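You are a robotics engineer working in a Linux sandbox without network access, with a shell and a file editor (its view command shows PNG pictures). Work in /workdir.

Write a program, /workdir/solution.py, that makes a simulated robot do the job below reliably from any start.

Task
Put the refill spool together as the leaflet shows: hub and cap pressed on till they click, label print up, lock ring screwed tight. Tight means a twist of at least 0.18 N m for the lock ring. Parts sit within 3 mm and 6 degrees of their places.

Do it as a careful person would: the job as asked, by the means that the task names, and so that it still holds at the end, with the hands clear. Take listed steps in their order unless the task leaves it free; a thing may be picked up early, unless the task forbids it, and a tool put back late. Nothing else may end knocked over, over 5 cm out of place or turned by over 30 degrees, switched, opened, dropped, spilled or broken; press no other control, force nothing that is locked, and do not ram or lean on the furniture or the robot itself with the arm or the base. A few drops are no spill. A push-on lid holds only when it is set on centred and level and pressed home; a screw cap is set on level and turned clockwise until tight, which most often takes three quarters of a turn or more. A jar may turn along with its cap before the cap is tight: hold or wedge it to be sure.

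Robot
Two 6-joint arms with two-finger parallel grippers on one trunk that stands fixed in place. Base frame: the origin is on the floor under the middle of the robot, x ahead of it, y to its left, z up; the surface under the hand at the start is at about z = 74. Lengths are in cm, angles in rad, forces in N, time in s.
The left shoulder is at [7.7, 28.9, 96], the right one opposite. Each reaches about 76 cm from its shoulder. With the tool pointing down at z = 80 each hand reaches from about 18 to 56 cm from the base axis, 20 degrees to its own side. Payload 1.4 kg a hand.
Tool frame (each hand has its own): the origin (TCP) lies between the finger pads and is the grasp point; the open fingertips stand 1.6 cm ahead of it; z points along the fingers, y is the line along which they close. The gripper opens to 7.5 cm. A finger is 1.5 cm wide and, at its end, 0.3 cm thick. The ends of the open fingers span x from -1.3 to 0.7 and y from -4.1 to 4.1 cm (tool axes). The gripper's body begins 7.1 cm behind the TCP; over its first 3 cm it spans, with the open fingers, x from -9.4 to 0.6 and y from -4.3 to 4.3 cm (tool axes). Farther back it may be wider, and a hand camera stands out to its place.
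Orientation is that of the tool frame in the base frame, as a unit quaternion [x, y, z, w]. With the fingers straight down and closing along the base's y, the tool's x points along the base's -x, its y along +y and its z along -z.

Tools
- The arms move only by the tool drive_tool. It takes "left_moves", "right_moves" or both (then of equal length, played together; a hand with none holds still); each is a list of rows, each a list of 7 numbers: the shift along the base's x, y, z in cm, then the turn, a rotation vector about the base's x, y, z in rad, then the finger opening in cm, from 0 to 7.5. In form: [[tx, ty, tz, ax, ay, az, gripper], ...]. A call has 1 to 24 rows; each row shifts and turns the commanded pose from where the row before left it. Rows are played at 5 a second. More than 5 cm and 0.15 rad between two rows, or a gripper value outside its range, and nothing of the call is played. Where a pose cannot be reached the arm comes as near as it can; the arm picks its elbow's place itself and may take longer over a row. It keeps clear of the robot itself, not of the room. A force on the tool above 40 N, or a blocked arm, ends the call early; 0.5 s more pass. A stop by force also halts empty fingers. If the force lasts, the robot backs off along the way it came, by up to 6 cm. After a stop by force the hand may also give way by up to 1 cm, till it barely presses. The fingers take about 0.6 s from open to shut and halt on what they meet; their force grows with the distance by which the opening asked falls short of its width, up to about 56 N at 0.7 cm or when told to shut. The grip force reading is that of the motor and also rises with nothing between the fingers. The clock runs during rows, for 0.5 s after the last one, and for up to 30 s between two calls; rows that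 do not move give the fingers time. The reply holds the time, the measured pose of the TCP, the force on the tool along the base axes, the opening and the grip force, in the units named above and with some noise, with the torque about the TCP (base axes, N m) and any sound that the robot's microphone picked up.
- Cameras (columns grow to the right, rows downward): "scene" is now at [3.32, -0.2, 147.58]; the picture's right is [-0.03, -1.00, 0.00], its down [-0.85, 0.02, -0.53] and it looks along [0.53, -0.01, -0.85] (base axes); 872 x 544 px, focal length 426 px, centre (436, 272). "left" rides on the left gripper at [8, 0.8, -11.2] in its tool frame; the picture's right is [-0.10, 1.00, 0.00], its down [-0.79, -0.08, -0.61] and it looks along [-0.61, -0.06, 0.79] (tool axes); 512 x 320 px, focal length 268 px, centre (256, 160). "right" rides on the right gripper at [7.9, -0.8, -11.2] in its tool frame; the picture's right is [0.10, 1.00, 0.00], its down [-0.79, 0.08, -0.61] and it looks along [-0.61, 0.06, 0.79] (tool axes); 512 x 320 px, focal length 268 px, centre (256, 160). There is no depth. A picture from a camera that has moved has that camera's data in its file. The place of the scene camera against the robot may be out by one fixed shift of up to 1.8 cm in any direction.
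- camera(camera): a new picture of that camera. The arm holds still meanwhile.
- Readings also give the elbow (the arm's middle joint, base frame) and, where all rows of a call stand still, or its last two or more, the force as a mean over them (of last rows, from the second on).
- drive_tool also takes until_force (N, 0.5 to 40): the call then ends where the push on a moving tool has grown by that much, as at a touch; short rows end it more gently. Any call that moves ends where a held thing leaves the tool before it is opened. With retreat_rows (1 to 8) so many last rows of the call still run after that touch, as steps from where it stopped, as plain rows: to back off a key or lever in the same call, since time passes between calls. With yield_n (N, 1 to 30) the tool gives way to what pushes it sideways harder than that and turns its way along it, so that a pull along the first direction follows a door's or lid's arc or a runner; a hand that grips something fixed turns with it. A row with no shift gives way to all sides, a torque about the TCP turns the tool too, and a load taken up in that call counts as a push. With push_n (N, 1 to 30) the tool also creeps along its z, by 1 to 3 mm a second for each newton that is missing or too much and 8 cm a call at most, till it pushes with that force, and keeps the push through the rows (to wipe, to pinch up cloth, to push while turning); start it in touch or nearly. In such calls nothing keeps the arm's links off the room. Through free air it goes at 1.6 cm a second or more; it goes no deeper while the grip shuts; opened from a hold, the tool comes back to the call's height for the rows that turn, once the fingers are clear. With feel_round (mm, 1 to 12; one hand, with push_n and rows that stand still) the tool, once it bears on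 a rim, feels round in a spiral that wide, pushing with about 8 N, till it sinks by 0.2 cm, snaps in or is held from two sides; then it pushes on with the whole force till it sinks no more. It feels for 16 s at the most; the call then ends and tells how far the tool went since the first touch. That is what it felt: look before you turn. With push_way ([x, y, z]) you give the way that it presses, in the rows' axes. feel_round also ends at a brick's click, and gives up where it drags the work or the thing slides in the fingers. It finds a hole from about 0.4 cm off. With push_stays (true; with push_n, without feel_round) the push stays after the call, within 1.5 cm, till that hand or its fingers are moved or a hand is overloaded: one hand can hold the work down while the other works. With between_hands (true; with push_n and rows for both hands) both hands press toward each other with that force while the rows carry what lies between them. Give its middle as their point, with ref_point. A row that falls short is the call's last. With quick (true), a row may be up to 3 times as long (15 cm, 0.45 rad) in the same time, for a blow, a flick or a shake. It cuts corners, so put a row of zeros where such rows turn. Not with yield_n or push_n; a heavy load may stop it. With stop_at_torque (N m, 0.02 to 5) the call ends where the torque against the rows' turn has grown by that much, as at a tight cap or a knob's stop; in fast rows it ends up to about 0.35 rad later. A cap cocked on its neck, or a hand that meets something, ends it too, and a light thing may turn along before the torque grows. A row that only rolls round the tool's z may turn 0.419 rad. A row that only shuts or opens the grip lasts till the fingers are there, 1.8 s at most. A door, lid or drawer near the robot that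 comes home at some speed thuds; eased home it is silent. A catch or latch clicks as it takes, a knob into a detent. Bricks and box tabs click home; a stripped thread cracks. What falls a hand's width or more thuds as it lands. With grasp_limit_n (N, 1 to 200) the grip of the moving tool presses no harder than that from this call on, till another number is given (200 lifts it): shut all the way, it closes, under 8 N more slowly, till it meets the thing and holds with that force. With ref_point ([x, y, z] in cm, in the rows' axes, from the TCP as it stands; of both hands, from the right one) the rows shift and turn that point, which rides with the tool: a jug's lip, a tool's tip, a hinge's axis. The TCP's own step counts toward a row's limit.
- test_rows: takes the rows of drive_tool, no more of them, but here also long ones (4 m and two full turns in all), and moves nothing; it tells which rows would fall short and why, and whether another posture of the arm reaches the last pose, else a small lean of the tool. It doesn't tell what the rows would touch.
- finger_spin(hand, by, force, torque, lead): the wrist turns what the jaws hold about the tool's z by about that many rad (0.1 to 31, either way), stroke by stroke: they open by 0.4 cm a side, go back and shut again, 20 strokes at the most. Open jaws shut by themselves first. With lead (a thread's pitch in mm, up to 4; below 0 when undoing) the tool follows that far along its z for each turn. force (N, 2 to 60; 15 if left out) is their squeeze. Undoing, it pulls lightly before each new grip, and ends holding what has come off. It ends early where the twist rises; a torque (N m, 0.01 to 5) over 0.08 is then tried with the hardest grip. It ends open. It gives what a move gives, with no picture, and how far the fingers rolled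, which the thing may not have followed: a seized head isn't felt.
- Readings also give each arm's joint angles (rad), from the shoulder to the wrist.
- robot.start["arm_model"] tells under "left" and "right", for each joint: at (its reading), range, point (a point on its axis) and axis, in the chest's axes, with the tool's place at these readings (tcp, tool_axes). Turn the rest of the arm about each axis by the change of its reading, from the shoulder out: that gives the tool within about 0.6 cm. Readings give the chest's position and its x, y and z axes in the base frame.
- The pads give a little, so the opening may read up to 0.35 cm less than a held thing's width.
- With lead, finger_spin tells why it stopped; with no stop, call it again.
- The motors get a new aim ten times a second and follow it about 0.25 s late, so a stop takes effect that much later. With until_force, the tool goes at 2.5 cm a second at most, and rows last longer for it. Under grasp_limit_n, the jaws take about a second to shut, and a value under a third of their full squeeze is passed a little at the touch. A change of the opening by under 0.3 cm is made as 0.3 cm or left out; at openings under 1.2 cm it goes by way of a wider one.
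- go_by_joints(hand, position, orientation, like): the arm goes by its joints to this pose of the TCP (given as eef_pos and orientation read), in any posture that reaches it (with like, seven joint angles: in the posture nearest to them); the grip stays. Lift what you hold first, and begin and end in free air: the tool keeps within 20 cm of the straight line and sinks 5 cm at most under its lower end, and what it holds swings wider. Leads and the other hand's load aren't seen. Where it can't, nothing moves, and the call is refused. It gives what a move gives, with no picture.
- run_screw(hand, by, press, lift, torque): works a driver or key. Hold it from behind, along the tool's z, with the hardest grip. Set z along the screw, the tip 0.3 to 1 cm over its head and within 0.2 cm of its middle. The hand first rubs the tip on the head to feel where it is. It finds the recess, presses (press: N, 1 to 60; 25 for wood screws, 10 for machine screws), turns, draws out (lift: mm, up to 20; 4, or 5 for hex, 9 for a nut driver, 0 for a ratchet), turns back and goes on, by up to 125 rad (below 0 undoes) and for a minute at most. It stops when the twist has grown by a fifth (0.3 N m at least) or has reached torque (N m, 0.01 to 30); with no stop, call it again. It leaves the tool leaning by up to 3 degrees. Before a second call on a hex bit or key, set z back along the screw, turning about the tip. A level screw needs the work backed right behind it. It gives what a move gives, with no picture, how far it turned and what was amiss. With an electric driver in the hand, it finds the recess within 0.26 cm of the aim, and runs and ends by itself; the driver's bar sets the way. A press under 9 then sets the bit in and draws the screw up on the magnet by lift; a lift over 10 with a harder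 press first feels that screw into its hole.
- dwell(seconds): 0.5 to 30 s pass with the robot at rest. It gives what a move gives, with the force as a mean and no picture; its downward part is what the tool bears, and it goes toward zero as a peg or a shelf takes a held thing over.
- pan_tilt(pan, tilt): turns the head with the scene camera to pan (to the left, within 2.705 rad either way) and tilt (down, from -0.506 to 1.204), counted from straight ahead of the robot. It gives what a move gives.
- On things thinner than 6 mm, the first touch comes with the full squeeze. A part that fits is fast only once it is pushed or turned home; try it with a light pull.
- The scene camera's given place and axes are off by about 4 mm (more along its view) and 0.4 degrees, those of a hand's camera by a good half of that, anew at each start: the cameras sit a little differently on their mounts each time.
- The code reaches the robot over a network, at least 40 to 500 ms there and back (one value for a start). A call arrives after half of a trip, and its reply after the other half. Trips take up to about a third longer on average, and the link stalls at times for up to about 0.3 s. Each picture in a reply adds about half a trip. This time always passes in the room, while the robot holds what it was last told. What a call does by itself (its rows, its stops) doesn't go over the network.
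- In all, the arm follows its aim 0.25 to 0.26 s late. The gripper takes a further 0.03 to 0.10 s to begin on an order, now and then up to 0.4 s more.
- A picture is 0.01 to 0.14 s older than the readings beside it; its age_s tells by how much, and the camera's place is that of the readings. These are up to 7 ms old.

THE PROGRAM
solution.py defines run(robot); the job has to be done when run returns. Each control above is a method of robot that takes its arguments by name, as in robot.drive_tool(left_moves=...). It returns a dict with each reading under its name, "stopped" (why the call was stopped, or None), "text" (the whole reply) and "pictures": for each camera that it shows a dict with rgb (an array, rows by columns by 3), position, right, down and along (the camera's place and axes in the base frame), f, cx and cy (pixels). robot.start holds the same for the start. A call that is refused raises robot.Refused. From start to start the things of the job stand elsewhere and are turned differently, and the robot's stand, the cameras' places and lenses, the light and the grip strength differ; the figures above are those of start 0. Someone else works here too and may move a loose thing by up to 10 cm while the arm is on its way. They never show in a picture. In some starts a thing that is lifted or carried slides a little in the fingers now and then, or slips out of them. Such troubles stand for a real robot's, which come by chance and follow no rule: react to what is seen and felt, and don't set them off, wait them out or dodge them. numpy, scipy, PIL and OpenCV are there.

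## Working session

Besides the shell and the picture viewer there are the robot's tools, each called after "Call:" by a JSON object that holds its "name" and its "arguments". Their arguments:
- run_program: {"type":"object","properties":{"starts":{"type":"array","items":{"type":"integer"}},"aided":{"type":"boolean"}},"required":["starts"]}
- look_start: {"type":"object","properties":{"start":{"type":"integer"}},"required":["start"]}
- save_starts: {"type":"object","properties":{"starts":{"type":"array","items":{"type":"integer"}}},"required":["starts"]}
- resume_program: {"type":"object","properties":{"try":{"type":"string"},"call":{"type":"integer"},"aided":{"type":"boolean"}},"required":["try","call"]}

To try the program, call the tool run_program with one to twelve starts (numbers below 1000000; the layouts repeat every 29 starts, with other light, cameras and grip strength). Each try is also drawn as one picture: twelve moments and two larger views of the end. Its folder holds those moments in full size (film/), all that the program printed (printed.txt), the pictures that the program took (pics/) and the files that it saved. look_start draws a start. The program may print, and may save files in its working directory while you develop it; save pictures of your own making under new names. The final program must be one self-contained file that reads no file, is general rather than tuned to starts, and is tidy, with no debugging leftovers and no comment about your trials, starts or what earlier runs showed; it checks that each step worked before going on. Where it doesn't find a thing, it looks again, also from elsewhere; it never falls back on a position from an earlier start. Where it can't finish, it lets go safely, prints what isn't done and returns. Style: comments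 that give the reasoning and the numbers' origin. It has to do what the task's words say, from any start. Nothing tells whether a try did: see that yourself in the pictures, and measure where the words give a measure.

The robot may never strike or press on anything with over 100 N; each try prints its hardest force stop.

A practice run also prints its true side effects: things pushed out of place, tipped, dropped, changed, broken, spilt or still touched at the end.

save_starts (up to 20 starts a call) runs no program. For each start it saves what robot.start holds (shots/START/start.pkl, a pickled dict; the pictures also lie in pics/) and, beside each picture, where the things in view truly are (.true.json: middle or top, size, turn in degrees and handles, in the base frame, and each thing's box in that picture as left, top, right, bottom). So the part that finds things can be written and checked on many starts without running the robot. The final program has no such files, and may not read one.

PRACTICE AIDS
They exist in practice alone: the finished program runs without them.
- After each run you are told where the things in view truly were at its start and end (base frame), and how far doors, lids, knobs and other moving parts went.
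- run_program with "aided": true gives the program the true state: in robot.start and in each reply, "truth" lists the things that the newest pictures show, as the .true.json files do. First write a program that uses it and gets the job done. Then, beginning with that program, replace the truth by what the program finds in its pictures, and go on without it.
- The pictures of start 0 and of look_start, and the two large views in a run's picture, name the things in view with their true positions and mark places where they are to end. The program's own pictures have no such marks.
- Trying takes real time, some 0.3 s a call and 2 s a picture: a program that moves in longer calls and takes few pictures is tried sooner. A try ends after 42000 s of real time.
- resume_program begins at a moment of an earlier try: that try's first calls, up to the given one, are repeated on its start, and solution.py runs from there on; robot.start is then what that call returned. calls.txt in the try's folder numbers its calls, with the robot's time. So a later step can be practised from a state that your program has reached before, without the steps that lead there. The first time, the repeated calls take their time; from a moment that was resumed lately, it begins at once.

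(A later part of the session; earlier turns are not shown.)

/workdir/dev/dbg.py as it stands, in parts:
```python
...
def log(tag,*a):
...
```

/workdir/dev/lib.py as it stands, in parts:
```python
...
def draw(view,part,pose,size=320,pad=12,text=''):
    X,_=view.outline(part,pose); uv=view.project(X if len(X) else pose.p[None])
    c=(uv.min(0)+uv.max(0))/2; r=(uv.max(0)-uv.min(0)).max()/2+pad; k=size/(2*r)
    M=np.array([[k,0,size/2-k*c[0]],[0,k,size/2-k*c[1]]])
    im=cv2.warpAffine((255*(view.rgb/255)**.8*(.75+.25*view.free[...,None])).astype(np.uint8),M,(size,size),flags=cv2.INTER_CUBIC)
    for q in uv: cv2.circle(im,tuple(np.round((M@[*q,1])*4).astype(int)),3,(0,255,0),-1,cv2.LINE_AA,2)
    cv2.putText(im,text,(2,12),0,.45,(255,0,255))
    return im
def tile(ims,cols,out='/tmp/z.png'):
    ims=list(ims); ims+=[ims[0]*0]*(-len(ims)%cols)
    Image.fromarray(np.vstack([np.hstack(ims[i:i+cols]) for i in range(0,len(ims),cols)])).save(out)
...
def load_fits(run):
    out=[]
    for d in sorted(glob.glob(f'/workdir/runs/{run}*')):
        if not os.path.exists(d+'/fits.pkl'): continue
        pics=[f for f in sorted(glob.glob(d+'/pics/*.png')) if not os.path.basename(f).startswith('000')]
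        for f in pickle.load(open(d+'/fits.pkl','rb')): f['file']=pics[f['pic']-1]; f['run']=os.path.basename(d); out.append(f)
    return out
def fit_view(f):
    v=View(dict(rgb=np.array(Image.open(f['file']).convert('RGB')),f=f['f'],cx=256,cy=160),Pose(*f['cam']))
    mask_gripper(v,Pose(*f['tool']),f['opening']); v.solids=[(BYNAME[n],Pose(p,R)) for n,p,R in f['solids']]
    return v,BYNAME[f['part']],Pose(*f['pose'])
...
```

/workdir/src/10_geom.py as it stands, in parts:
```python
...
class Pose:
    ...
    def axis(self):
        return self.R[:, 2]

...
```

```bash
cd /workdir && for s in 11 12 13 14 16 17; do echo == $s; awk '/STEP cap/{f=1} f' runs/030_start$s/debug.txt | head -26 | cut -c1-170; done
```

```text
== 11
610 l STEP cap true [ 59.4 -38.5  74.4] t0
616 r spot cap true [ 59.4 -38.5  74.4] t0 s0.89 [ 60.16 -37.67  74.48] lean[-0.76  0.45]
619 r spot cap true [ 59.4 -38.5  74.4] t0 s0.88 [ 60.08 -37.88  74.45] lean[-0.39  0.14]
625 r grasp [-1.15  0.42 -1.  ]
627 r state [-0.29  0.01 -0.36] p[ 59.52 -37.28  76.87] F[-3.1  0.5  0.1] Tz -0.03 op 5.97 gf 0.1 
629 r shut p[ 59.92 -37.33  76.94] F[-0.8  0.6  1.3] Tz -0.01 op 3.63 gf 53.1 
632 r load cap true [ 59.6 -38.5  77.4] t0 s0.83 [ 60.35 -37.94  77.41] lean[-0.22  0.61] [-0.11 -0.    0.21]
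637 r load cap true [32.7  7.8 82.2] t1 s0.76 [33.5   8.16 82.31] lean[0.66 0.55] [-0.07 -0.02  0.12]
637 r spot upper  true [33.2  7.6 78.2] t0 s0.90 [33.89  8.03 78.26] lean[-0.05 -0.18]
637 r neck hub true [33.2  7.7 74.4] t0 s0.85 [33.92  8.05 74.44] lean[ 0. -0.]
640 r load cap true [33.   7.7 81.5] t1 s0.76 [33.9   8.02 81.6 ] lean[-0.51  0.28] [-0.01 -0.01  0.02]
640 r spot upper  true [33.2  7.6 78.2] t0 s0.88 [34.01  7.95 78.26] lean[-0.11 -0.37]
640 r neck hub true [33.2  7.7 74.4] t0 s0.83 [34.    7.93 74.46] lean[-0.01 -0.  ]
643 r load cap true [33.   7.7 80.9] t1 s0.77 [33.88  7.95 80.97] lean[ 0.26 -0.02] [ 0.03  0.02 -0.07]
643 r spot upper  true [33.2  7.6 78.2] t0 s0.88 [34.08  7.92 78.21] lean[-0.03 -0.45]
643 r neck hub true [33.2  7.7 74.4] t0 s0.77 [34.07  7.9  74.41] lean[-0.  0.]
645 r aim cap believed [-0.06 -0.03  1.26] true [-0.1  0.   1.2] err 0.05 lean [0.17 0.32] t1
651 r state 0.29 p[33.66  7.5  82.52] F[-2.9 -4.5  5.8] Tz -0.03 op 3.63 gf 53.0 
658 r spot upper  true [33.2  7.6 78.2] t0 s0.91 [34.05  7.83 78.52] lean[-0.02 -0.09]
658 r inspect cap true [33.2  7.7 79.5] t0 s0.90 [33.91  7.76 80.46] lean[ 1.9  -3.61] [-0.13 -0.05  0.73]
658 r SETBACK the place is out of reach
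665 r spot upper  true [33.2  7.6 78.2] t0 s0.83 [34.21  8.31 76.84] lean[0.59 0.31]
665 r SETBACK the place is out of reach
668 r spot upper  true [33.2  7.6 78.2] t0 s0.83 [34.38  8.36 76.51] lean[0.32 0.16]
668 r SETBACK the place is out of reach
671 r spot upper  true [33.2  7.6 78.2] t0 s0.84 [34.41  8.36 76.46] lean[0.26 0.13]
== 12
572 l STEP cap true [ 58.  -43.7  74. ] t0
579 r spot cap true [ 58.  -43.7  74. ] t0 s0.92 [ 60.22 -44.83  74.27] lean[-1.56  0.22]
583 r spot cap true [ 58.  -43.7  74. ] t0 s0.90 [ 59.31 -44.49  73.68] lean[0.35 0.69]
587 r spot cap true [ 58.  -43.7  74. ] t0 s0.88 [ 59.42 -44.18  73.5 ] lean[0.47 0.64]
590 r grasp [-0.78  0.28 -1.  ]
592 r state [ 0.04  0.01 -0.17] p[ 59.15 -43.85  76.12] F[-3.9  1.1  2.3] Tz 0.0 op 5.98 gf 0.0 
594 r shut p[ 59.47 -43.56  76.19] F[-0.5 -0.4  2.3] Tz 0.01 op 3.61 gf 46.8 
597 r load cap true [ 58.7 -43.9  76.4] t1 s0.87 [ 60.19 -44.38  76.08] lean[0.81 1.29] [-0.71 -0.05  0.22]
601 r load cap true [34.6 -6.4 83.8] t1 s0.78 [35.51 -5.28 83.7 ] lean[-0.72  0.21] [-0.01 -0.    0.02]
601 r spot upper  true [34.4 -6.8 78.2] t0 s0.89 [35.33 -5.7  78.05] lean[ 0.32 -0.09]
601 r neck hub true [34.5 -6.8 74.4] t0 s0.93 [35.39 -5.71 74.23] lean[ 0.01 -0.  ]
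605 r load cap true [34.5 -6.9 81.3] t0 s0.73 [35.36 -5.81 81.24] lean[0.68 0.29] [ 0.01  0.   -0.01]
605 r spot upper  true [34.4 -6.8 78.2] t0 s0.87 [35.32 -5.64 78.08] lean[ 0.22 -0.13]
605 r neck hub true [34.5 -6.8 74.4] t0 s0.91 [35.37 -5.66 74.27] lean[-0.  0.]
608 r load cap true [34.6 -6.9 80.8] t0 s0.74 [35.4  -5.69 80.75] lean[0.78 0.4 ] [ 0.03  0.   -0.04]
608 r spot upper  true [34.4 -6.8 78.2] t0 s0.87 [35.27 -5.58 78.03] lean[ 0.24 -0.07]
608 r neck hub true [34.5 -6.8 74.4] t0 s0.88 [35.29 -5.6  74.23] lean[0. 0.]
614 r aim cap believed [0.05 0.04 1.17] true [0.1 0.  1.1] err 0.07 lean [0.77 0.5 ] t1
618 r state -0.05 p[34.56 -6.31 82.11] F[-2.4 -0.8  5.4] Tz -0.02 op 3.6 gf 46.3 
624 r spot upper  true [34.4 -6.8 78.2] t0 s0.89 [35.14 -5.59 77.7 ] lean[0.25 0.09]
624 r inspect cap true [34.5 -6.8 79.5] t0 s0.91 [34.91 -5.77 80.  ] lean[-4.62 -7.41] [-0.24 -0.15  1.1 ]
624 r SETBACK the cap has not come to sit on its place
631 r spot upper  true [34.4 -6.8 78.2] t0 s0.82 [35.22 -5.5  77.94] lean[ 0.14 -0.2 ]
631 r survey cap true [34.5 -6.8 79.5] t0 s0.96 [35.84 -3.94 77.02] lean[  0.53 -32.85]
631 r SETBACK the cap lies where no hand can take it
634 r spot upper  true [34.4 -6.8 78.2] t0 s0.82 [35.23 -5.5  77.94] lean[ 0.14 -0.19]
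== 13
581 l STEP cap true [ 67.2 -36.8  74.4] t0
587 r spot cap true [ 67.2 -36.8  74.4] t0 s0.88 [ 68.76 -37.89  74.28] lean[0.13 0.67]
591 r spot cap true [ 67.2 -36.8  74.4] t0 s0.88 [ 68.86 -38.05  74.22] lean[0.1  0.35]
594 r grasp [ 0.14  0.56 -1.  ]
596 r state [-0.22 -0.02 -0.17] p[ 67.79 -38.19  76.79] F[-2.   0.7  0.1] Tz 0.02 op 6.01 gf 0.0 
598 r shut p[ 67.91 -38.2   76.83] F[-3.3  0.6  0.4] Tz 0.02 op 3.64 gf 50.0 
601 r load cap true [ 67.1 -36.8  76.6] t0 s0.80 [ 68.83 -37.86  76.46] lean[0.2  0.06] [ 0.   -0.01  0.04]
605 r load cap true [32.3  2.3 83.6] t1 s0.83 [33.81  1.46 83.34] lean[0.06 0.83] [-0.03 -0.01  0.07]
605 r spot upper  true [31.8  1.5 78.2] t0 s0.92 [33.25  0.68 77.95] lean[ 0.3  -0.15]
605 r neck hub true [31.8  1.6 74.4] t0 s0.89 [33.24  0.71 74.13] lean[-0.   -0.01]
608 r load cap true [31.8  1.8 81.8] t0 s0.75 [33.42  0.96 81.59] lean[-0.05 -0.29] [-0.   -0.01  0.01]
608 r spot upper  true [31.8  1.5 78.2] t0 s0.91 [33.29  0.58 77.95] lean[ 0.1  -0.22]
608 r neck hub true [31.8  1.6 74.4] t0 s0.88 [33.25  0.59 74.13] lean[0.01 0.03]
611 r load cap true [31.7  1.5 80.8] t1 s0.75 [33.24  0.66 80.59] lean[0.81 0.68] [-0.01 -0.    0.02]
611 r spot upper  true [31.8  1.5 78.2] t0 s0.87 [33.31  0.6  77.92] lean[ 0.18 -0.16]
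611 r neck hub true [31.8  1.6 74.4] t0 s0.86 [33.24  0.59 74.12] lean[ 0.   -0.01]
611 r aim cap believed [-0.    0.07  1.48] true [-0.1 -0.1  1.4] err 0.19 lean [0.83 0.69] t1
614 r state -0.0 p[32.69 -0.05 82.02] F[-1.4 -0.8  1.4] Tz 0.02 op 3.64 gf 50.1 
619 r spot upper  true [31.8  1.5 78.2] t0 s0.90 [33.14  0.53 77.87] lean[-0.04  0.26]
619 r inspect cap true [31.8  1.5 79.5] t0 s0.92 [32.92  0.39 80.08] lean[-5.5  -7.19] [-0.15 -0.14  1.01]
619 r SETBACK the cap has not come to sit on its place
626 r spot upper  true [31.8  1.5 78.2] t0 s0.84 [33.51  0.55 77.76] lean[0.06 0.12]
626 r survey cap true [31.8  1.5 79.5] t0 s0.95 [34.09  0.76 78.36] lean[-8.95 -2.49]
629 r spot upper  true [31.8  1.5 78.2] t0 s0.90 [33.13  0.52 77.85] lean[0.06 0.37]
629 r inspect cap true [31.8  1.5 79.5] t0 s0.92 [33.11  0.3  80.28] lean[-16.86 -11.35] [ 0.05 -0.2   1.22]
633 r spot cap true [31.8  1.5 79.5] t0 s0.96 [33.43  0.64 76.64] lean[10.17 16.31]
== 14
967 r STEP cap true [ 59.2 -26.5  74.4] t0
971 r spot cap true [ 59.2 -26.5  74.4] t0 s0.93 [ 57.71 -26.45  74.28] lean[-0.17  1.04]
975 r spot cap true [ 59.2 -26.5  74.4] t0 s0.87 [ 57.8  -26.26  74.1 ] lean[-0.06  0.63]
979 r grasp [-0.19  0.28 -1.  ]
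981 r state [0.   0.03 0.04] p[ 57.37 -26.15  76.93] F[-5.3 -0.8  1.3] Tz 0.02 op 5.95 gf 0.1 
983 r shut p[ 57.35 -26.03  76.66] F[ 0.3 -0.7  0.7] Tz 0.0 op 3.63 gf 53.3 
986 r load cap true [ 59.  -26.7  76.8] t0 s0.85 [ 57.82 -26.28  76.49] lean[0.42 0.54] [ 0.01 -0.01  0.15]
991 r load cap true [31.8  0.5 83.1] t1 s0.74 [30.8   0.39 83.1 ] lean[0.76 0.83] [ 0.08 -0.02 -0.04]
991 r spot upper  true [31.8  0.5 78.2] t0 s0.88 [30.82  0.42 78.09] lean[-0.09 -0.14]
991 r neck hub true [31.8  0.5 74.4] t0 s0.91 [30.84  0.44 74.28] lean[-0.    0.01]
994 r load cap true [31.7  0.4 81.8] t0 s0.78 [30.76  0.34 81.68] lean[-0.65  0.03] [-0.   -0.01  0.03]
994 r spot upper  true [31.8  0.5 78.2] t0 s0.88 [30.79  0.42 78.07] lean[-0.01 -0.01]
994 r neck hub true [31.8  0.5 74.4] t0 s0.87 [30.79  0.43 74.26] lean[-0.  0.]
998 r load cap true [31.7  0.5 80.8] t0 s0.74 [30.7   0.34 80.77] lean[-0.3  -0.56] [ 0.05  0.01 -0.17]
998 r spot upper  true [31.8  0.5 78.2] t0 s0.90 [30.78  0.41 78.05] lean[ 0.06 -0.02]
998 r neck hub true [31.8  0.5 74.4] t0 s0.79 [30.76  0.39 74.24] lean[ 0. -0.]
998 r aim cap believed [-0.03 -0.03  1.46] true [-0.1  0.   1.4] err 0.07 lean [-0.17 -0.18] t0
1001 r state 0.03 p[30.59  0.06 82.05] F[-2.  -2.3  1.5] Tz -0.03 op 3.63 gf 53.1 
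1006 r spot upper  true [31.8  0.5 78.2] t0 s0.89 [30.8   0.36 78.26] lean[-0.05 -0.06]
1006 r inspect cap true [31.8  0.5 79.5] t0 s0.93 [30.62  0.1  80.52] lean[-2.73 -7.36] [-0.16 -0.24  1.07]
1006 r SETBACK the cap has not come to sit on its place
1013 r spot upper  true [31.8  0.5 78.2] t0 s0.83 [30.7   0.65 78.27] lean[ 0.01 -0.36]
1013 r survey cap true [31.8  0.5 79.5] t0 s0.95 [31.18  0.67 78.95] lean[-12.83  -2.15]
1016 r spot upper  true [31.8  0.5 78.2] t0 s0.88 [30.79  0.32 78.28] lean[-0.08 -0.02]
1016 r inspect cap true [31.8  0.5 79.5] t0 s0.93 [30.79  0.13 80.62] lean[-17.31  -9.1 ] [ 0.02 -0.18  1.14]
1020 r spot cap true [31.8  0.5 79.5] t0 s0.89 [30.74  0.11 80.2 ] lean[-6.7  -4.96]
== 16
697 l STEP cap true [59.6  0.1 74. ] t0
703 r spot cap true [59.6  0.1 74. ] t0 s0.91 [59.43 -0.98 73.79] lean[-1.69 -0.29]
709 r spot cap true [59.6  0.1 74. ] t0 s0.85 [59.29 -0.92 74.22] lean[-1.86 -0.22]
709 r grasp [ 1.03  0.63 -1.  ]
714 r state [0.04 0.03 0.04] p[58.84 -1.69 76.98] F[-4.7 -2.2  1.1] Tz -0.01 op 5.95 gf 0.0 
716 r shut p[58.79 -1.72 76.78] F[-3.3 -1.3  0.6] Tz 0.01 op 3.64 gf 47.1 
719 r load cap true [60.   0.2 77.5] t1 s0.89 [59.66 -0.73 77.71] lean[-2.04 -0.75] [-0.06 -0.01  0.14]
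723 r load cap true [34.5  6.5 82.6] t1 s0.76 [33.66  5.89 82.88] lean[-0.99  0.71] [-0.02 -0.03  0.05]
723 r spot upper  true [34.7  7.2 78.2] t0 s0.86 [33.84  6.53 78.44] lean[-0.74  0.07]
723 r neck hub true [34.8  7.2 74.4] t0 s0.85 [33.82  6.4  74.62] lean[-0.01 -0.  ]
726 r load cap true [34.6  6.9 81.6] t1 s0.73 [33.65  6.31 81.77] lean[-0.08 -0.19] [-0.01  0.    0.  ]
726 r spot upper  true [34.7  7.2 78.2] t0 s0.88 [33.75  6.58 78.38] lean[-0.6   0.09]
726 r neck hub true [34.8  7.2 74.4] t0 s0.82 [33.7   6.45 74.58] lean[-0.  0.]
730 r load cap true [34.6  7.2 80.8] t1 s0.70 [33.67  6.56 81.03] lean[0.42 0.04] [ 0.01 -0.    0.01]
730 r spot upper  true [34.7  7.2 78.2] t0 s0.88 [33.81  6.54 78.37] lean[-0.69  0.01]
730 r neck hub true [34.8  7.2 74.4] t0 s0.81 [33.73  6.39 74.58] lean[-0.01 -0.01]
734 r aim cap believed [-0.01  0.06  1.26] true [-0.2 -0.1  1.2] err 0.24 lean [0.49 0.42] t2
738 r state 0.1 p[33.21  5.8  82.54] F[-0.4 -0.2  0.6] Tz 0.0 op 3.64 gf 48.1 
743 r spot upper  true [34.7  7.2 78.2] t0 s0.88 [33.6   6.57 77.79] lean[ 0.5  -0.47]
743 r inspect cap true [34.8  7.2 79.5] t0 s0.92 [33.49  6.21 80.05] lean[-5.69 -7.32] [-0.04 -0.21  1.06]
743 r SETBACK the cap has not come to sit on its place
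750 r spot upper  true [34.7  7.2 78.2] t0 s0.84 [33.88  6.61 78.1 ] lean[ 0.41 -0.07]
750 r survey cap true [34.8  7.2 79.5] t0 s0.97 [33.48  5.65 77.02] lean[27.96 17.57]
753 r spot upper  true [34.7  7.2 78.2] t0 s0.88 [33.73  6.4  77.74] lean[ 0.63 -0.47]
753 r inspect cap true [34.8  7.2 79.5] t0 s0.66 [33.5   6.1  79.45] lean[19.89 13.44] [-0.16 -0.15  0.51]
753 r SETBACK the cap lies where no hand can take it
== 17
983 r STEP cap true [ 64.2 -38.1  74.4] t0
988 r spot cap true [ 64.2 -38.1  74.4] t0 s0.92 [ 65.26 -39.84  74.31] lean[0.38 0.8 ]
991 r spot cap true [ 64.2 -38.1  74.4] t0 s0.93 [ 65.22 -40.1   74.19] lean[0.27 1.08]
994 r grasp [ 0.12  0.42 -1.  ]
995 r state [-0.13  0.06  0.01] p[ 64.44 -40.12  76.98] F[1.6 0.4 0.4] Tz -0.04 op 6.01 gf 0.0 
997 r shut p[ 64.45 -40.15  76.93] F[ 0.  -0.3  1.4] Tz -0.05 op 3.51 gf 55.3 
999 r load cap true [ 64.5 -38.1  77.6] t1 s0.88 [ 65.69 -40.04  77.42] lean[-0.78  1.44] [-0.   -0.04  0.15]
1005 r load cap true [31.9  2.2 82.1] t2 s0.72 [32.86  1.42 82.15] lean[-0.43  1.22] [-0.04 -0.02  0.1 ]
1005 r spot upper  true [32.   2.3 78.2] t0 s0.90 [32.88  1.62 78.17] lean[-0.01 -0.28]
1005 r neck hub true [32.   2.3 74.4] t0 s0.93 [32.92  1.58 74.36] lean[0.   0.01]
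1008 r load cap true [31.9  2.6 81.7] t0 s0.77 [32.93  1.79 81.71] lean[-0.46 -0.12] [-0.02 -0.02  0.04]
1008 r spot upper  true [32.   2.3 78.2] t0 s0.89 [32.94  1.57 78.18] lean[-0.05 -0.3 ]
1008 r neck hub true [32.   2.3 74.4] t0 s0.88 [32.98  1.53 74.37] lean[0.01 0.01]
1010 r SETBACK the right arm was stopped: stopped in row 1 (right hand): the held thing left the tool; the commanded pose is now the measured one
1017 r spot upper  true [32.   2.3 78.2] t0 s0.81 [33.13  1.26 78.11] lean[0.09 0.05]
1017 r survey cap true [31.9  2.6 78.7] t30 s0.94 [34.21  1.07 78.11] lean[ 50.41 -27.23]
1020 r spot upper  true [32.   2.3 78.2] t0 s0.91 [32.73  1.49 77.94] lean[ 0.84 -0.42]
1020 r inspect cap true [31.9  2.6 78.7] t30 s0.53 [32.7   1.32 79.04] lean[ 50.99 -25.62] [-0.06 -0.12 -0.1 ]
1020 r SETBACK the cap lies where no hand can take it
1027 r spot upper  true [32.   2.3 78.2] t0 s0.81 [33.14  1.26 78.1 ] lean[0.05 0.03]
1027 r survey cap true [31.9  2.6 78.7] t30 s0.94 [34.22  1.07 78.11] lean[ 50.45 -27.14]
1030 l hunt cap true [31.9  2.6 78.7] t30 s0.82 [33.28  2.17 80.21] lean[ 33.88 -38.51]
1036 r spot cap true [31.9  2.6 78.7] t30 s0.95 [32.58  0.67 78.13] lean[-25.73 -50.64]
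1036 r SETBACK the cap lies where no hand can take it
1042 r spot upper  true [32.   2.3 78.2] t0 s0.81 [33.15  1.26 78.09] lean[0.07 0.02]
1042 r survey cap true [31.9  2.6 78.7] t30 s0.94 [34.22  1.07 78.11] lean[ 50.37 -27.28]
```

```bash
cd /workdir && cat > /tmp/v.py <<'EOF'
exec(open('/workdir/dev/lib.py').read())
ims=[]
for run in ('030_start11','030_start12','030_start13','030_start14','030_start16','030_start19','030_start10','027_start0'):
    F=[f for f in load_fits(run) if f['tag']=='inspect' and f['part']=='cap'][:1]
    for f in F:
        v,p,pose=fit_view(f); ims.append(draw(v,p,pose,380,25,run))
        print(run,f['score'],(v.pose.p-pose.p).round(1),np.degrees(pose.axis[:2]).round(1))
tile(ims,4)
EOF
python3 /tmp/v.py; grep -h "inspect cap" runs/02[78]*/debug.txt runs/030_start1[09]/debug.txt | cut -c1-150
```

```text
030_start11 0.9025205828842395 [-5.2 -8.4 18. ] [ 1.9 -3.6]
030_start12 0.9081593368716897 [-6.5 -7.1 17.8] [-4.6 -7.4]
030_start13 0.9195052719335935 [-5.  -7.9 18. ] [-5.5 -7.2]
030_start14 0.9290790110012643 [-5.7 -7.3 17.5] [-2.7 -7.4]
030_start16 0.9173624423360495 [-5.  -8.6 18.5] [-5.7 -7.3]
030_start19 0.9158964846968671 [-6.6 -7.4 18.2] [ 1.8 -2.6]
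030_start10 0.940142609114405 [-5.8  7.9 18.2] [-3.3  1. ]
027_start0 0.9501645609177254 [-6.2 -7.2 18.9] [3.3 0.8]
725 r inspect cap true [33.9 -3.8 79.5] t0 s0.95 [33.1  -5.64 79.41] lean[3.34 0.79] [-0.19 -0.09  0.34]
561 r inspect cap true [32.8 -0.9 79.5] t0 s0.93 [32.24 -0.1  80.51] lean[ 2.98 -1.05] [-0.28 -0.1   0.69]
578 r inspect cap true [32.3  3.6 79.5] t0 s0.93 [33.91  4.56 79.5 ] lean[ 1.41 -2.95] [-0.03  0.11  0.43]
624 r inspect cap true [30.8  3.4 79.5] t0 s0.96 [30.86  3.09 79.54] lean[1.83 2.31] [-0.18 -0.24  0.54]
534 r inspect cap true [31.8 -5.3 79.5] t0 s0.95 [32.88 -5.2  80.44] lean[ 3.27 -1.4 ] [-0.22 -0.14  0.71]
945 l inspect cap true [29.7  5.7 79.5] t0 s0.93 [28.51  6.4  80.67] lean[1.13 2.43] [-0.25  0.08  0.86]
867 l inspect cap true [34.3 -0.6 79.5] t0 s0.94 [33.48 -2.7  80.01] lean[-3.29  0.98] [-0.05  0.14  0.8 ]
553 r inspect cap true [33.4 -3.9 79.5] t0 s0.92 [32.54 -3.43 80.29] lean[ 1.82 -2.65] [-0.26 -0.05  0.8 ]
```

View /tmp/z.png

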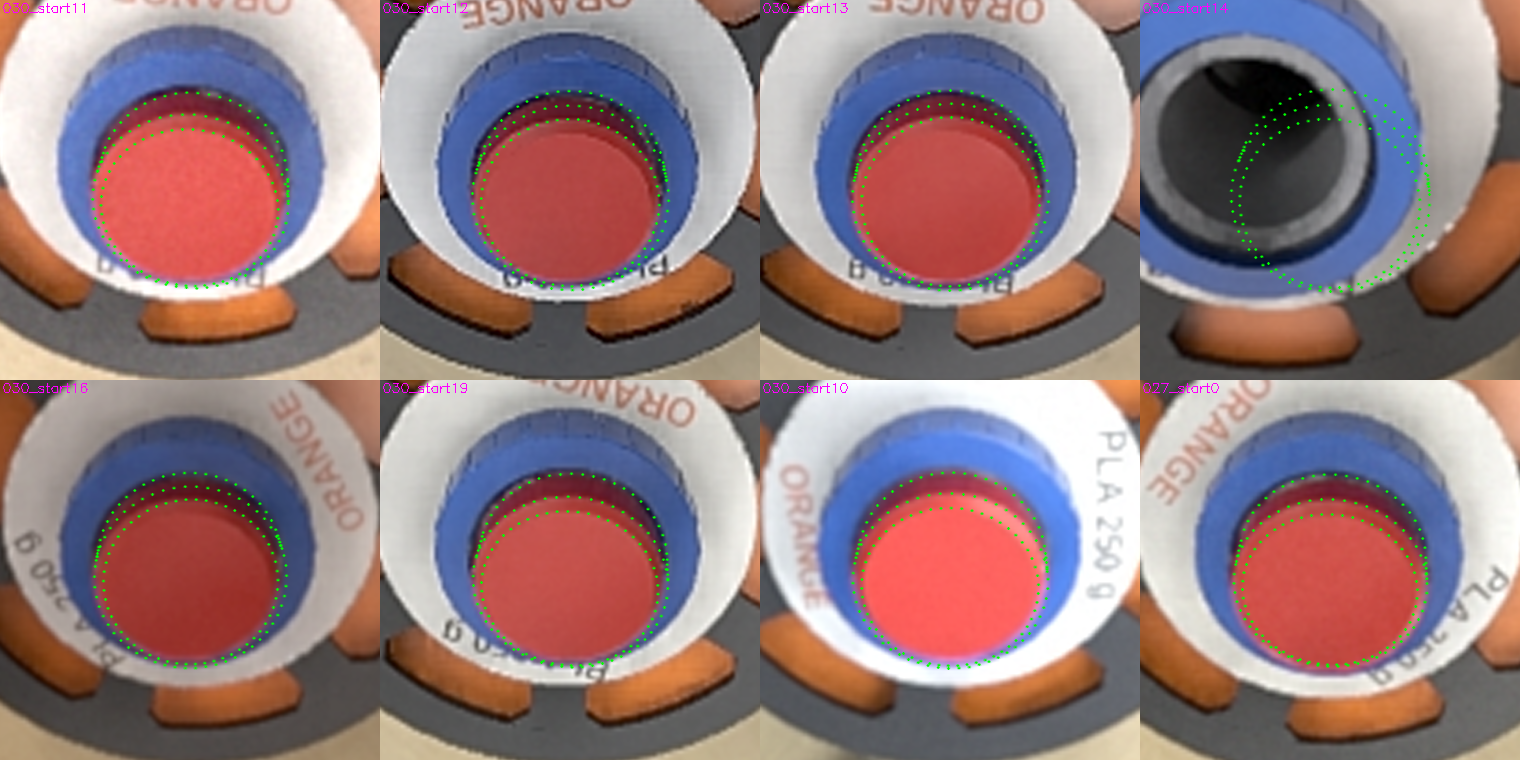

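```bash
cd /workdir && sed -i "s|pics=\[f for f in sorted(glob.glob(d+'/pics/\*.png'))|pics=[f for f in sorted(glob.glob(d+'/pics/*.png'),key=lambda s:int(os.path.basename(s).split('_')[0]))|" dev/lib.py; ls runs/030_start14/pics | wc -l; ls runs/030_start14/pics | tail -3; python3 - <<'EOF'
import pickle
L=pickle.load(open('/workdir/runs/030_start14/log.pkl','rb')); print(sum(l[0]=='camera' for l in L))
EOF
for s in 10 14 15; do echo == $s; awk '/STEP desic/{f=1} f' runs/030_start$s/debug.txt | grep -v -E "upper|neck" | head -16 | cut -c1-160; done
```

```text
288
989_right.png
992_right.json
992_right.png
141
== 10
546 r STEP desicc true [65.6 33.9 74. ] t0
552 l spot desicc true [65.6 33.9 74. ] t0 s0.71 [68.65 34.07 75.41] lean[-17.59  -1.98]
556 l spot desicc true [65.6 33.9 74. ] t0 s0.83 [66.36 33.77 74.47] lean[-6.   -0.69]
563 l spot desicc true [65.6 33.9 74. ] t0 s0.78 [66.54 33.59 74.43] lean[-11.45   0.99]
567 l grasp [ 0.07  0.56 -1.  ]
571 l state [-0.23  0.02 -0.11] p[64.78 33.66 79.  ] F[-2.9 -0.3  0.5] Tz 0.04 op 5.1 gf 0.1 
573 l shut p[64.93 33.64 79.08] F[-2.  -0.1  0.9] Tz -0.02 op 2.85 gf 19.2 
576 l load desicc true [65.5 33.8 76.2] t0 s0.90 [66.07 33.59 76.82] lean[-10.36   0.72] [ 0.35  0.08 -0.12]
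580 l load desicc true [34.7  1.4 81.9] t12 s0.80 [33.92 -0.44 82.9 ] lean[ 2.  -2.8] [ 0.46  0.06 -0.39]
583 l load desicc true [33.9 -0.1 80.9] t9 s0.84 [33.04 -2.11 82.02] lean[ 0.98 -2.51] [0.05 0.03 0.01]
587 l load desicc true [33.9 -0.2 80.5] t9 s0.83 [32.9  -2.33 81.5 ] lean[ 1.51 -2.88] [0.03 0.02 0.01]
594 l aim desicc believed [-0.07  0.    6.06] true [ 0.1 -0.5  5.6] err 0.53 lean [ 2.08 -2.16] t9
599 l state 1.32 p[32.9  -2.22 83.96] F[-3.4  4.3  4.3] Tz 0.01 op 2.85 gf 19.0 
605 l load desicc true [33.9 -0.4 80.4] t11 s0.81 [32.9  -2.35 81.4 ] lean[ 4.31 -4.92] [ 0.02 -0.01  0.  ]
609 l aim desicc believed [-0.07  0.    6.11] true [ 0.2 -0.5  5.6] err 0.57 lean [ 4.21 -4.89] t12
614 l state 1.53 p[33.1  -2.4  84.09] F[-2.4  3.1  4.8] Tz 0.01 op 2.85 gf 18.7 
== 14
695 r STEP desicc true [54.8 36.8 74.4] t0
701 l spot desicc true [54.8 36.8 74.4] t0 s0.97 [53.42 37.25 74.67] lean[ 0.52 -0.97]
704 l spot desicc true [54.8 36.8 74.4] t0 s0.97 [53.46 37.1  74.56] lean[ 0.06 -0.83]
706 l grasp [-1.1  0.  -1. ]
710 l state [ 0.19 -0.01 -0.03] p[53.65 37.08 79.34] F[-0.4 -0.4  0.5] Tz -0.04 op 4.96 gf 0.1 
712 l shut p[53.66 37.09 79.29] F[-1.3  0.4  0.3] Tz -0.01 op 2.82 gf 16.8 
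715 l load desicc true [54.8 36.9 76.9] t2 s0.97 [53.41 37.06 77.12] lean[ 1.94 -0.98] [-0.01 -0.05  0.07]
719 l load desicc true [32.7  0.2 82.4] t1 s0.87 [33.   -2.28 82.13] lean[-18.27  21.27] [-2.97  0.11  0.58]
725 l load desicc true [31.9  0.8 81.9] t14 s0.86 [31.6  -0.96 81.38] lean[-10.68  11.78] [ 0.04  0.05 -0.09]
734 l load desicc true [30.9  1.9 80.9] t17 s0.88 [30.36  0.43 80.57] lean[-8.63  9.19] [ 0.18  0.1  -0.13]
739 l aim desicc believed [-0.01  0.01  5.69] true [-1.3  1.4  6.3] err 1.89 lean [-8.39 10.14] t17
745 l state 1.74 p[29.75  1.   85.17] F[-0.1 -0.6  4.2] Tz 0.04 op 2.82 gf 15.9 
755 l load desicc true [30.7  1.6 81.6] t16 s0.86 [30.2   0.15 81.25] lean[-8.24  9.95] [ 0.13  0.01 -0.11]
765 l aim desicc believed [-0.09  0.06  5.58] true [-1.3  1.5  6.1] err 1.88 lean [-8.11  9.36] t17
770 l state 1.83 p[29.72  1.04 85.11] F[-1.1  1.   6.4] Tz 0.04 op 2.82 gf 16.1 
782 l load desicc true [30.8  1.6 81.5] t16 s0.86 [30.31  0.26 81.24] lean[-8.44  9.84] [ 0.07  0.01 -0.09]
== 15
600 r STEP desicc true [51.5 31.1 74.4] t0
606 l spot desicc true [51.5 31.1 74.4] t0 s0.92 [52.7  31.24 74.57] lean[ 0.55 -0.53]
609 l spot desicc true [51.5 31.1 74.4] t0 s0.94 [52.73 31.12 74.58] lean[ 0.17 -0.6 ]
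612 l grasp [ 0.03  0.   -1.  ]
615 l state [-0.19 -0.01  0.1 ] p[52.54 31.12 79.49] F[-2.7  0.3  0.6] Tz -0.05 op 5.15 gf 0.0 
617 l shut p[52.65 31.04 79.44] F[-1.4  0.3  1.3] Tz 0.0 op 2.85 gf 16.5 
620 l load desicc true [51.6 31.2 77. ] t2 s0.94 [52.79 31.02 77.08] lean[0.59 0.16] [-0.07 -0.03  0.16]
624 l load desicc true [31.2 -2.4 83.5] t0 s0.82 [34.17 -4.75 83.31] lean[-17.91  20.59] [-2.74 -0.02  0.41]
630 l load desicc true [30.5 -1.4 81.7] t11 s0.85 [33.03 -3.22 81.54] lean[-11.08  12.39] [ 0.04 -0.04 -0.03]
641 l load desicc true [29.4 -0.2 80.6] t15 s0.84 [31.71 -1.95 80.14] lean[-8.09 10.07] [-0.09 -0.02  0.23]
643 l aim desicc believed [ 0.04 -0.05  5.61] true [-1.2  1.4  6.2] err 1.90 lean [-8.12 10.23] t15
649 l state 1.71 p[30.77 -0.86 85.5 ] F[-2.4  2.1  4.3] Tz -0.04 op 2.85 gf 16.3 
661 l load desicc true [29.3 -0.1 81.3] t14 s0.92 [29.98 -0.07 82.2 ] lean[11.83 -8.75] [ 2.71 -0.   -0.58]
669 l aim desicc believed [-0.04  0.02  6.17] true [-0.1  0.3  5.9] err 0.29 lean [ 0.4  -0.66] t2
677 l state 0.11 p[31.47 -2.12 82.61] F[-0.3  0.   1.1] Tz 0.0 op 2.85 gf 16.0 
682 l inspect desicc true [30.5 -1.5 74.4] t0 s0.96 [31.78 -2.01 74.58] lean[0.03 0.02] [ 0.    0.   -0.02]
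```

```bash
cd /workdir && awk '/STEP desic/{f=1} /STEP cap/{f=0} f' runs/030_start17/debug.txt | grep -v -E "upper|neck|state" | head -70 | cut -c1-140
```

```text
485 r STEP desicc true [56.9 26.5 74.4] t0
491 l spot desicc true [56.9 26.5 74.4] t0 s0.99 [58.08 25.15 74.89] lean[ 0.17 -0.75]
494 l spot desicc true [61.5 34.  74.2] t90 s0.38 [63.79 30.62 74.99] lean[-30.03  17.34]
494 l SETBACK the desiccant cartridge is not in sight
501 l survey desicc true [61.5 34.  74.2] t90 s0.85 [63.87 33.93 74.24] lean[-29.74  -5.12]
504 l spot desicc true [61.5 34.  74.2] t90 s0.89 [61.36 30.53 76.26] lean[25.01 51.52]
508 l spot desicc true [61.5 34.  74.2] t90 s0.91 [61.33 30.56 76.27] lean[24.87 51.6 ]
511 l spot desicc true [61.5 34.  74.2] t90 s0.92 [61.35 30.35 76.17] lean[25.14 51.46]
514 l grasp [ 1.03  0.56 -1.  ]
520 l shut p[62.56 32.78 77.08] F[ 0.1  1.  -0.2] Tz 0.0 op 2.79 gf 15.8 
523 l load desicc true [61.9 34.  77.5] t90 s0.88 [61.75 30.48 79.47] lean[24.81 51.64] [-0.14 -0.04  0.16]
523 l aside 2.11 False
527 l load desicc true [ 32.2 -10.8  75.9] t91 s0.86 [ 31.54 -13.3   78.3 ] lean[41.48 39.48] [-0.03 -0.02  0.04]
539 l spot desicc true [31.  -9.3 73.4] t90 s0.87 [ 30.32 -11.85  76.26] lean[40.66 40.34]
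544 l spot desicc true [31.  -9.3 73.4] t90 s0.90 [ 30.68 -12.08  76.06] lean[40.42 40.59]
548 l spot desicc true [31.  -9.3 73.4] t90 s0.89 [ 30.52 -12.19  76.04] lean[40.82 40.19]
552 l grasp [-2.3   0.28 -1.  ]
559 l shut p[ 33.11 -10.07  76.67] F[-2.4  1.8  0.3] Tz -0.04 op 2.81 gf 17.0 
562 l load desicc true [31.3 -9.6 75.8] t90 s0.89 [ 30.83 -12.76  78.37] lean[39.17 41.8 ] [-0.06  0.15  0.21]
562 l aside -1.31 False
566 l load desicc true [ 31.7 -10.5  76.2] t90 s0.96 [ 34.34 -13.5   78.7 ] lean[-29.01  49.39] [-0.01 -0.09  0.01]
580 l spot desicc true [ 32.1 -10.3  73.5] t90 s0.86 [ 34.76 -13.45  76.04] lean[-29.32  49.12]
584 l spot desicc true [ 32.1 -10.3  73.5] t90 s0.86 [ 34.79 -13.29  75.89] lean[-29.64  49.02]
587 l spot desicc true [ 32.1 -10.3  73.5] t90 s0.79 [ 34.78 -13.36  75.7 ] lean[-29.74  48.96]
589 l grasp [-0.99  0.56 -1.  ]
596 l shut p[ 32.88 -10.25  76.28] F[-0.9  2.3  1.4] Tz 0.0 op 2.81 gf 16.1 
599 l load desicc true [ 32.3 -10.2  76.1] t90 s0.88 [ 34.89 -13.35  78.16] lean[-30.62  48.41] [ 0.03  0.04 -0.  ]
599 l aside -1.05 False
603 l load desicc true [ 31.9 -10.2  75.6] t89 s0.93 [34.91 -9.69 78.08] lean[-46.17 -33.93] [ 0.04  0.02 -0.03]
615 l spot desicc true [ 32.1 -10.4  73.7] t90 s0.82 [ 35.07 -10.02  76.14] lean[-47.09 -32.52]
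620 l spot desicc true [ 32.1 -10.4  73.7] t90 s0.88 [ 35.49 -10.18  76.19] lean[-46.84 -33.  ]
624 l spot desicc true [ 32.1 -10.4  73.7] t90 s0.71 [ 35.38 -10.71  76.53] lean[-47.19 -32.47]
626 l grasp [-2.44 -0.63 -1.  ]
633 l shut p[ 32.24 -12.84  76.89] F[ 0.3  1.8 -0.1] Tz -0.01 op 2.81 gf 16.2 
636 l load desicc true [ 32.1 -10.8  76.6] t90 s0.73 [ 35.49 -10.92  79.38] lean[-47.11 -32.6 ] [-0.04 -0.1   0.02]
636 l aside 0.92 False
640 l load desicc true [ 31.7 -10.2  76.6] t13 s0.86 [ 32.44 -10.65  78.1 ] lean[11.71 -5.85] [-0.35  0.   -0.99]
653 l spot desicc true [ 31.8 -10.1  74. ] t0 s0.83 [ 33.05 -11.01  74.47] lean[0.79 0.37]
653 l SETBACK there is no good hold on the desiccant cartridge
660 l survey desicc true [ 31.8 -10.1  74. ] t0 s0.96 [ 34.84 -11.66  74.47] lean[-23.58   7.48]
663 r spot desicc true [ 31.8 -10.1  74. ] t0 s0.84 [ 34.85 -11.43  74.41] lean[-32.98   6.78]
669 l spot desicc true [ 31.8 -10.1  74. ] t0 s0.81 [ 34.71 -11.25  75.98] lean[-33.96   7.96]
675 r spot desicc true [ 31.8 -10.1  74. ] t0 s0.82 [ 32.46 -11.05  74.06] lean[-4.39  1.16]
678 r spot desicc true [ 31.8 -10.1  74. ] t0 s0.86 [ 32.48 -10.82  73.48] lean[ 0.05 -0.01]
681 r spot desicc true [ 31.8 -10.1  74. ] t0 s0.85 [ 32.61 -10.92  73.64] lean[-1.01 -0.31]
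684 r grasp [-0.07  0.07 -1.  ]
689 r shut p[ 32.65 -10.81  78.47] F[-0.5  0.   1.6] Tz 0.04 op 2.81 gf 16.5 
691 r load desicc true [31.8 -9.8 76.4] t0 s0.87 [ 35.52 -11.03  75.74] lean[-29.25   3.54] [-2.72 -0.02  0.64]
695 r load desicc true [31.7  2.8 83.6] t31 s0.90 [33.18  1.37 82.87] lean[0.48 0.69] [-0.   -0.02 -0.01]
697 r load desicc true [31.1  3.2 82.6] t31 s0.91 [32.62  1.76 81.99] lean[-0.14  0.06] [ 0.06  0.01 -0.12]
703 r load desicc true [31.1  3.3 81.8] t30 s0.87 [32.77  1.87 81.14] lean[-0.31 -0.38] [ 0.04  0.06 -0.04]
708 r aim desicc believed [-0.06 -0.01  6.11] true [-1.1  0.8  6.8] err 1.31 lean [ 0.3  -0.01] t31
724 r load desicc true [31.3  2.9 81.8] t31 s0.93 [32.71  1.45 81.15] lean[1.11 0.97] [ 0.05 -0.02 -0.1 ]
727 r aim desicc believed [0.   0.03 6.21] true [-0.8  0.8  6.9] err 1.11 lean [1.26 0.96] t31
741 r load desicc true [31.3  3.2 81.4] t31 s0.92 [32.75  1.66 80.78] lean[2.18 2.07] [ 0.02  0.04 -0.02]
748 r aim desicc believed [0.27 0.04 5.84] true [-0.7  0.9  6.4] err 1.29 lean [2.22 1.85] t32
763 r load desicc true [31.2  3.  81.3] t31 s0.92 [32.7   1.64 80.68] lean[-0.    0.14] [ 0.01  0.02 -0.02]
768 r aim desicc believed [-0.11  0.18  5.94] true [-1.1  0.9  6.5] err 1.22 lean [-0.    0.14] t30
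783 r load desicc true [31.   3.1 81.3] t31 s0.91 [32.53  1.75 80.5 ] lean[0.64 0.09] [-0.07  0.06  0.18]
786 r aim desicc believed [-0.11 -0.1   6.13] true [-1.1  0.7  6.9] err 1.27 lean [0.92 0.51] t31
799 r SETBACK the desiccant cartridge does not slide on
803 r load desicc true [45.1  0.7 77.4] t31 s0.90 [46.45 -1.3  76.61] lean[ 0.15 -0.27] [-0.04 -0.06  0.04]
821 r spot desicc true [45.2 -1.2 73.5] t90 s0.65 [45.97 -3.14 76.13] lean[-1.71 12.01]
827 r survey desicc true [45.2 -1.2 73.5] t90 s0.74 [45.6  -1.82 74.91] lean[-26.59 -17.45]
830 r spot desicc true [45.2 -1.2 73.5] t90 s0.66 [45.9  -1.48 74.21] lean[-25.1  -16.79]
835 r spot desicc true [45.2 -1.2 73.5] t90 s0.68 [45.81 -1.88 74.71] lean[-32.95 -20.56]
841 r grasp [ 0.66  0.56 -1.  ]
848 r shut p[43.38 -3.36 78.48] F[-1.6 -1.2  0. ] Tz -0.03 op 0.0 gf 11.1 
848 r SETBACK the fingers missed the desiccant cartridge
855 r survey desicc true [45.2 -1.2 73.5] t90 s0.71 [44.63 -1.86 76.63] lean[-26.05 -14.75]
```

```bash
cd /workdir && cat > /tmp/v.py <<'EOF'
exec(open('/workdir/dev/lib.py').read())
ims=[]
for run,ns in (('030_start14',(715,719)),('030_start15',(624,)),('030_start17',(491,494,663,691,830)),('030_start10',(552,556,563,576))):
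    F=[f for f in load_fits(run) if f['n'] in ns and f['part'].startswith('desic')]
    for f in F:
        v,p,pose=fit_view(f); ims.append(draw(v,p,pose,380,25,f"{run} {f['n']} {f['score']:.2f}"))
tile(ims,4)
EOF
python3 /tmp/v.py
```

```text
(no output)
```

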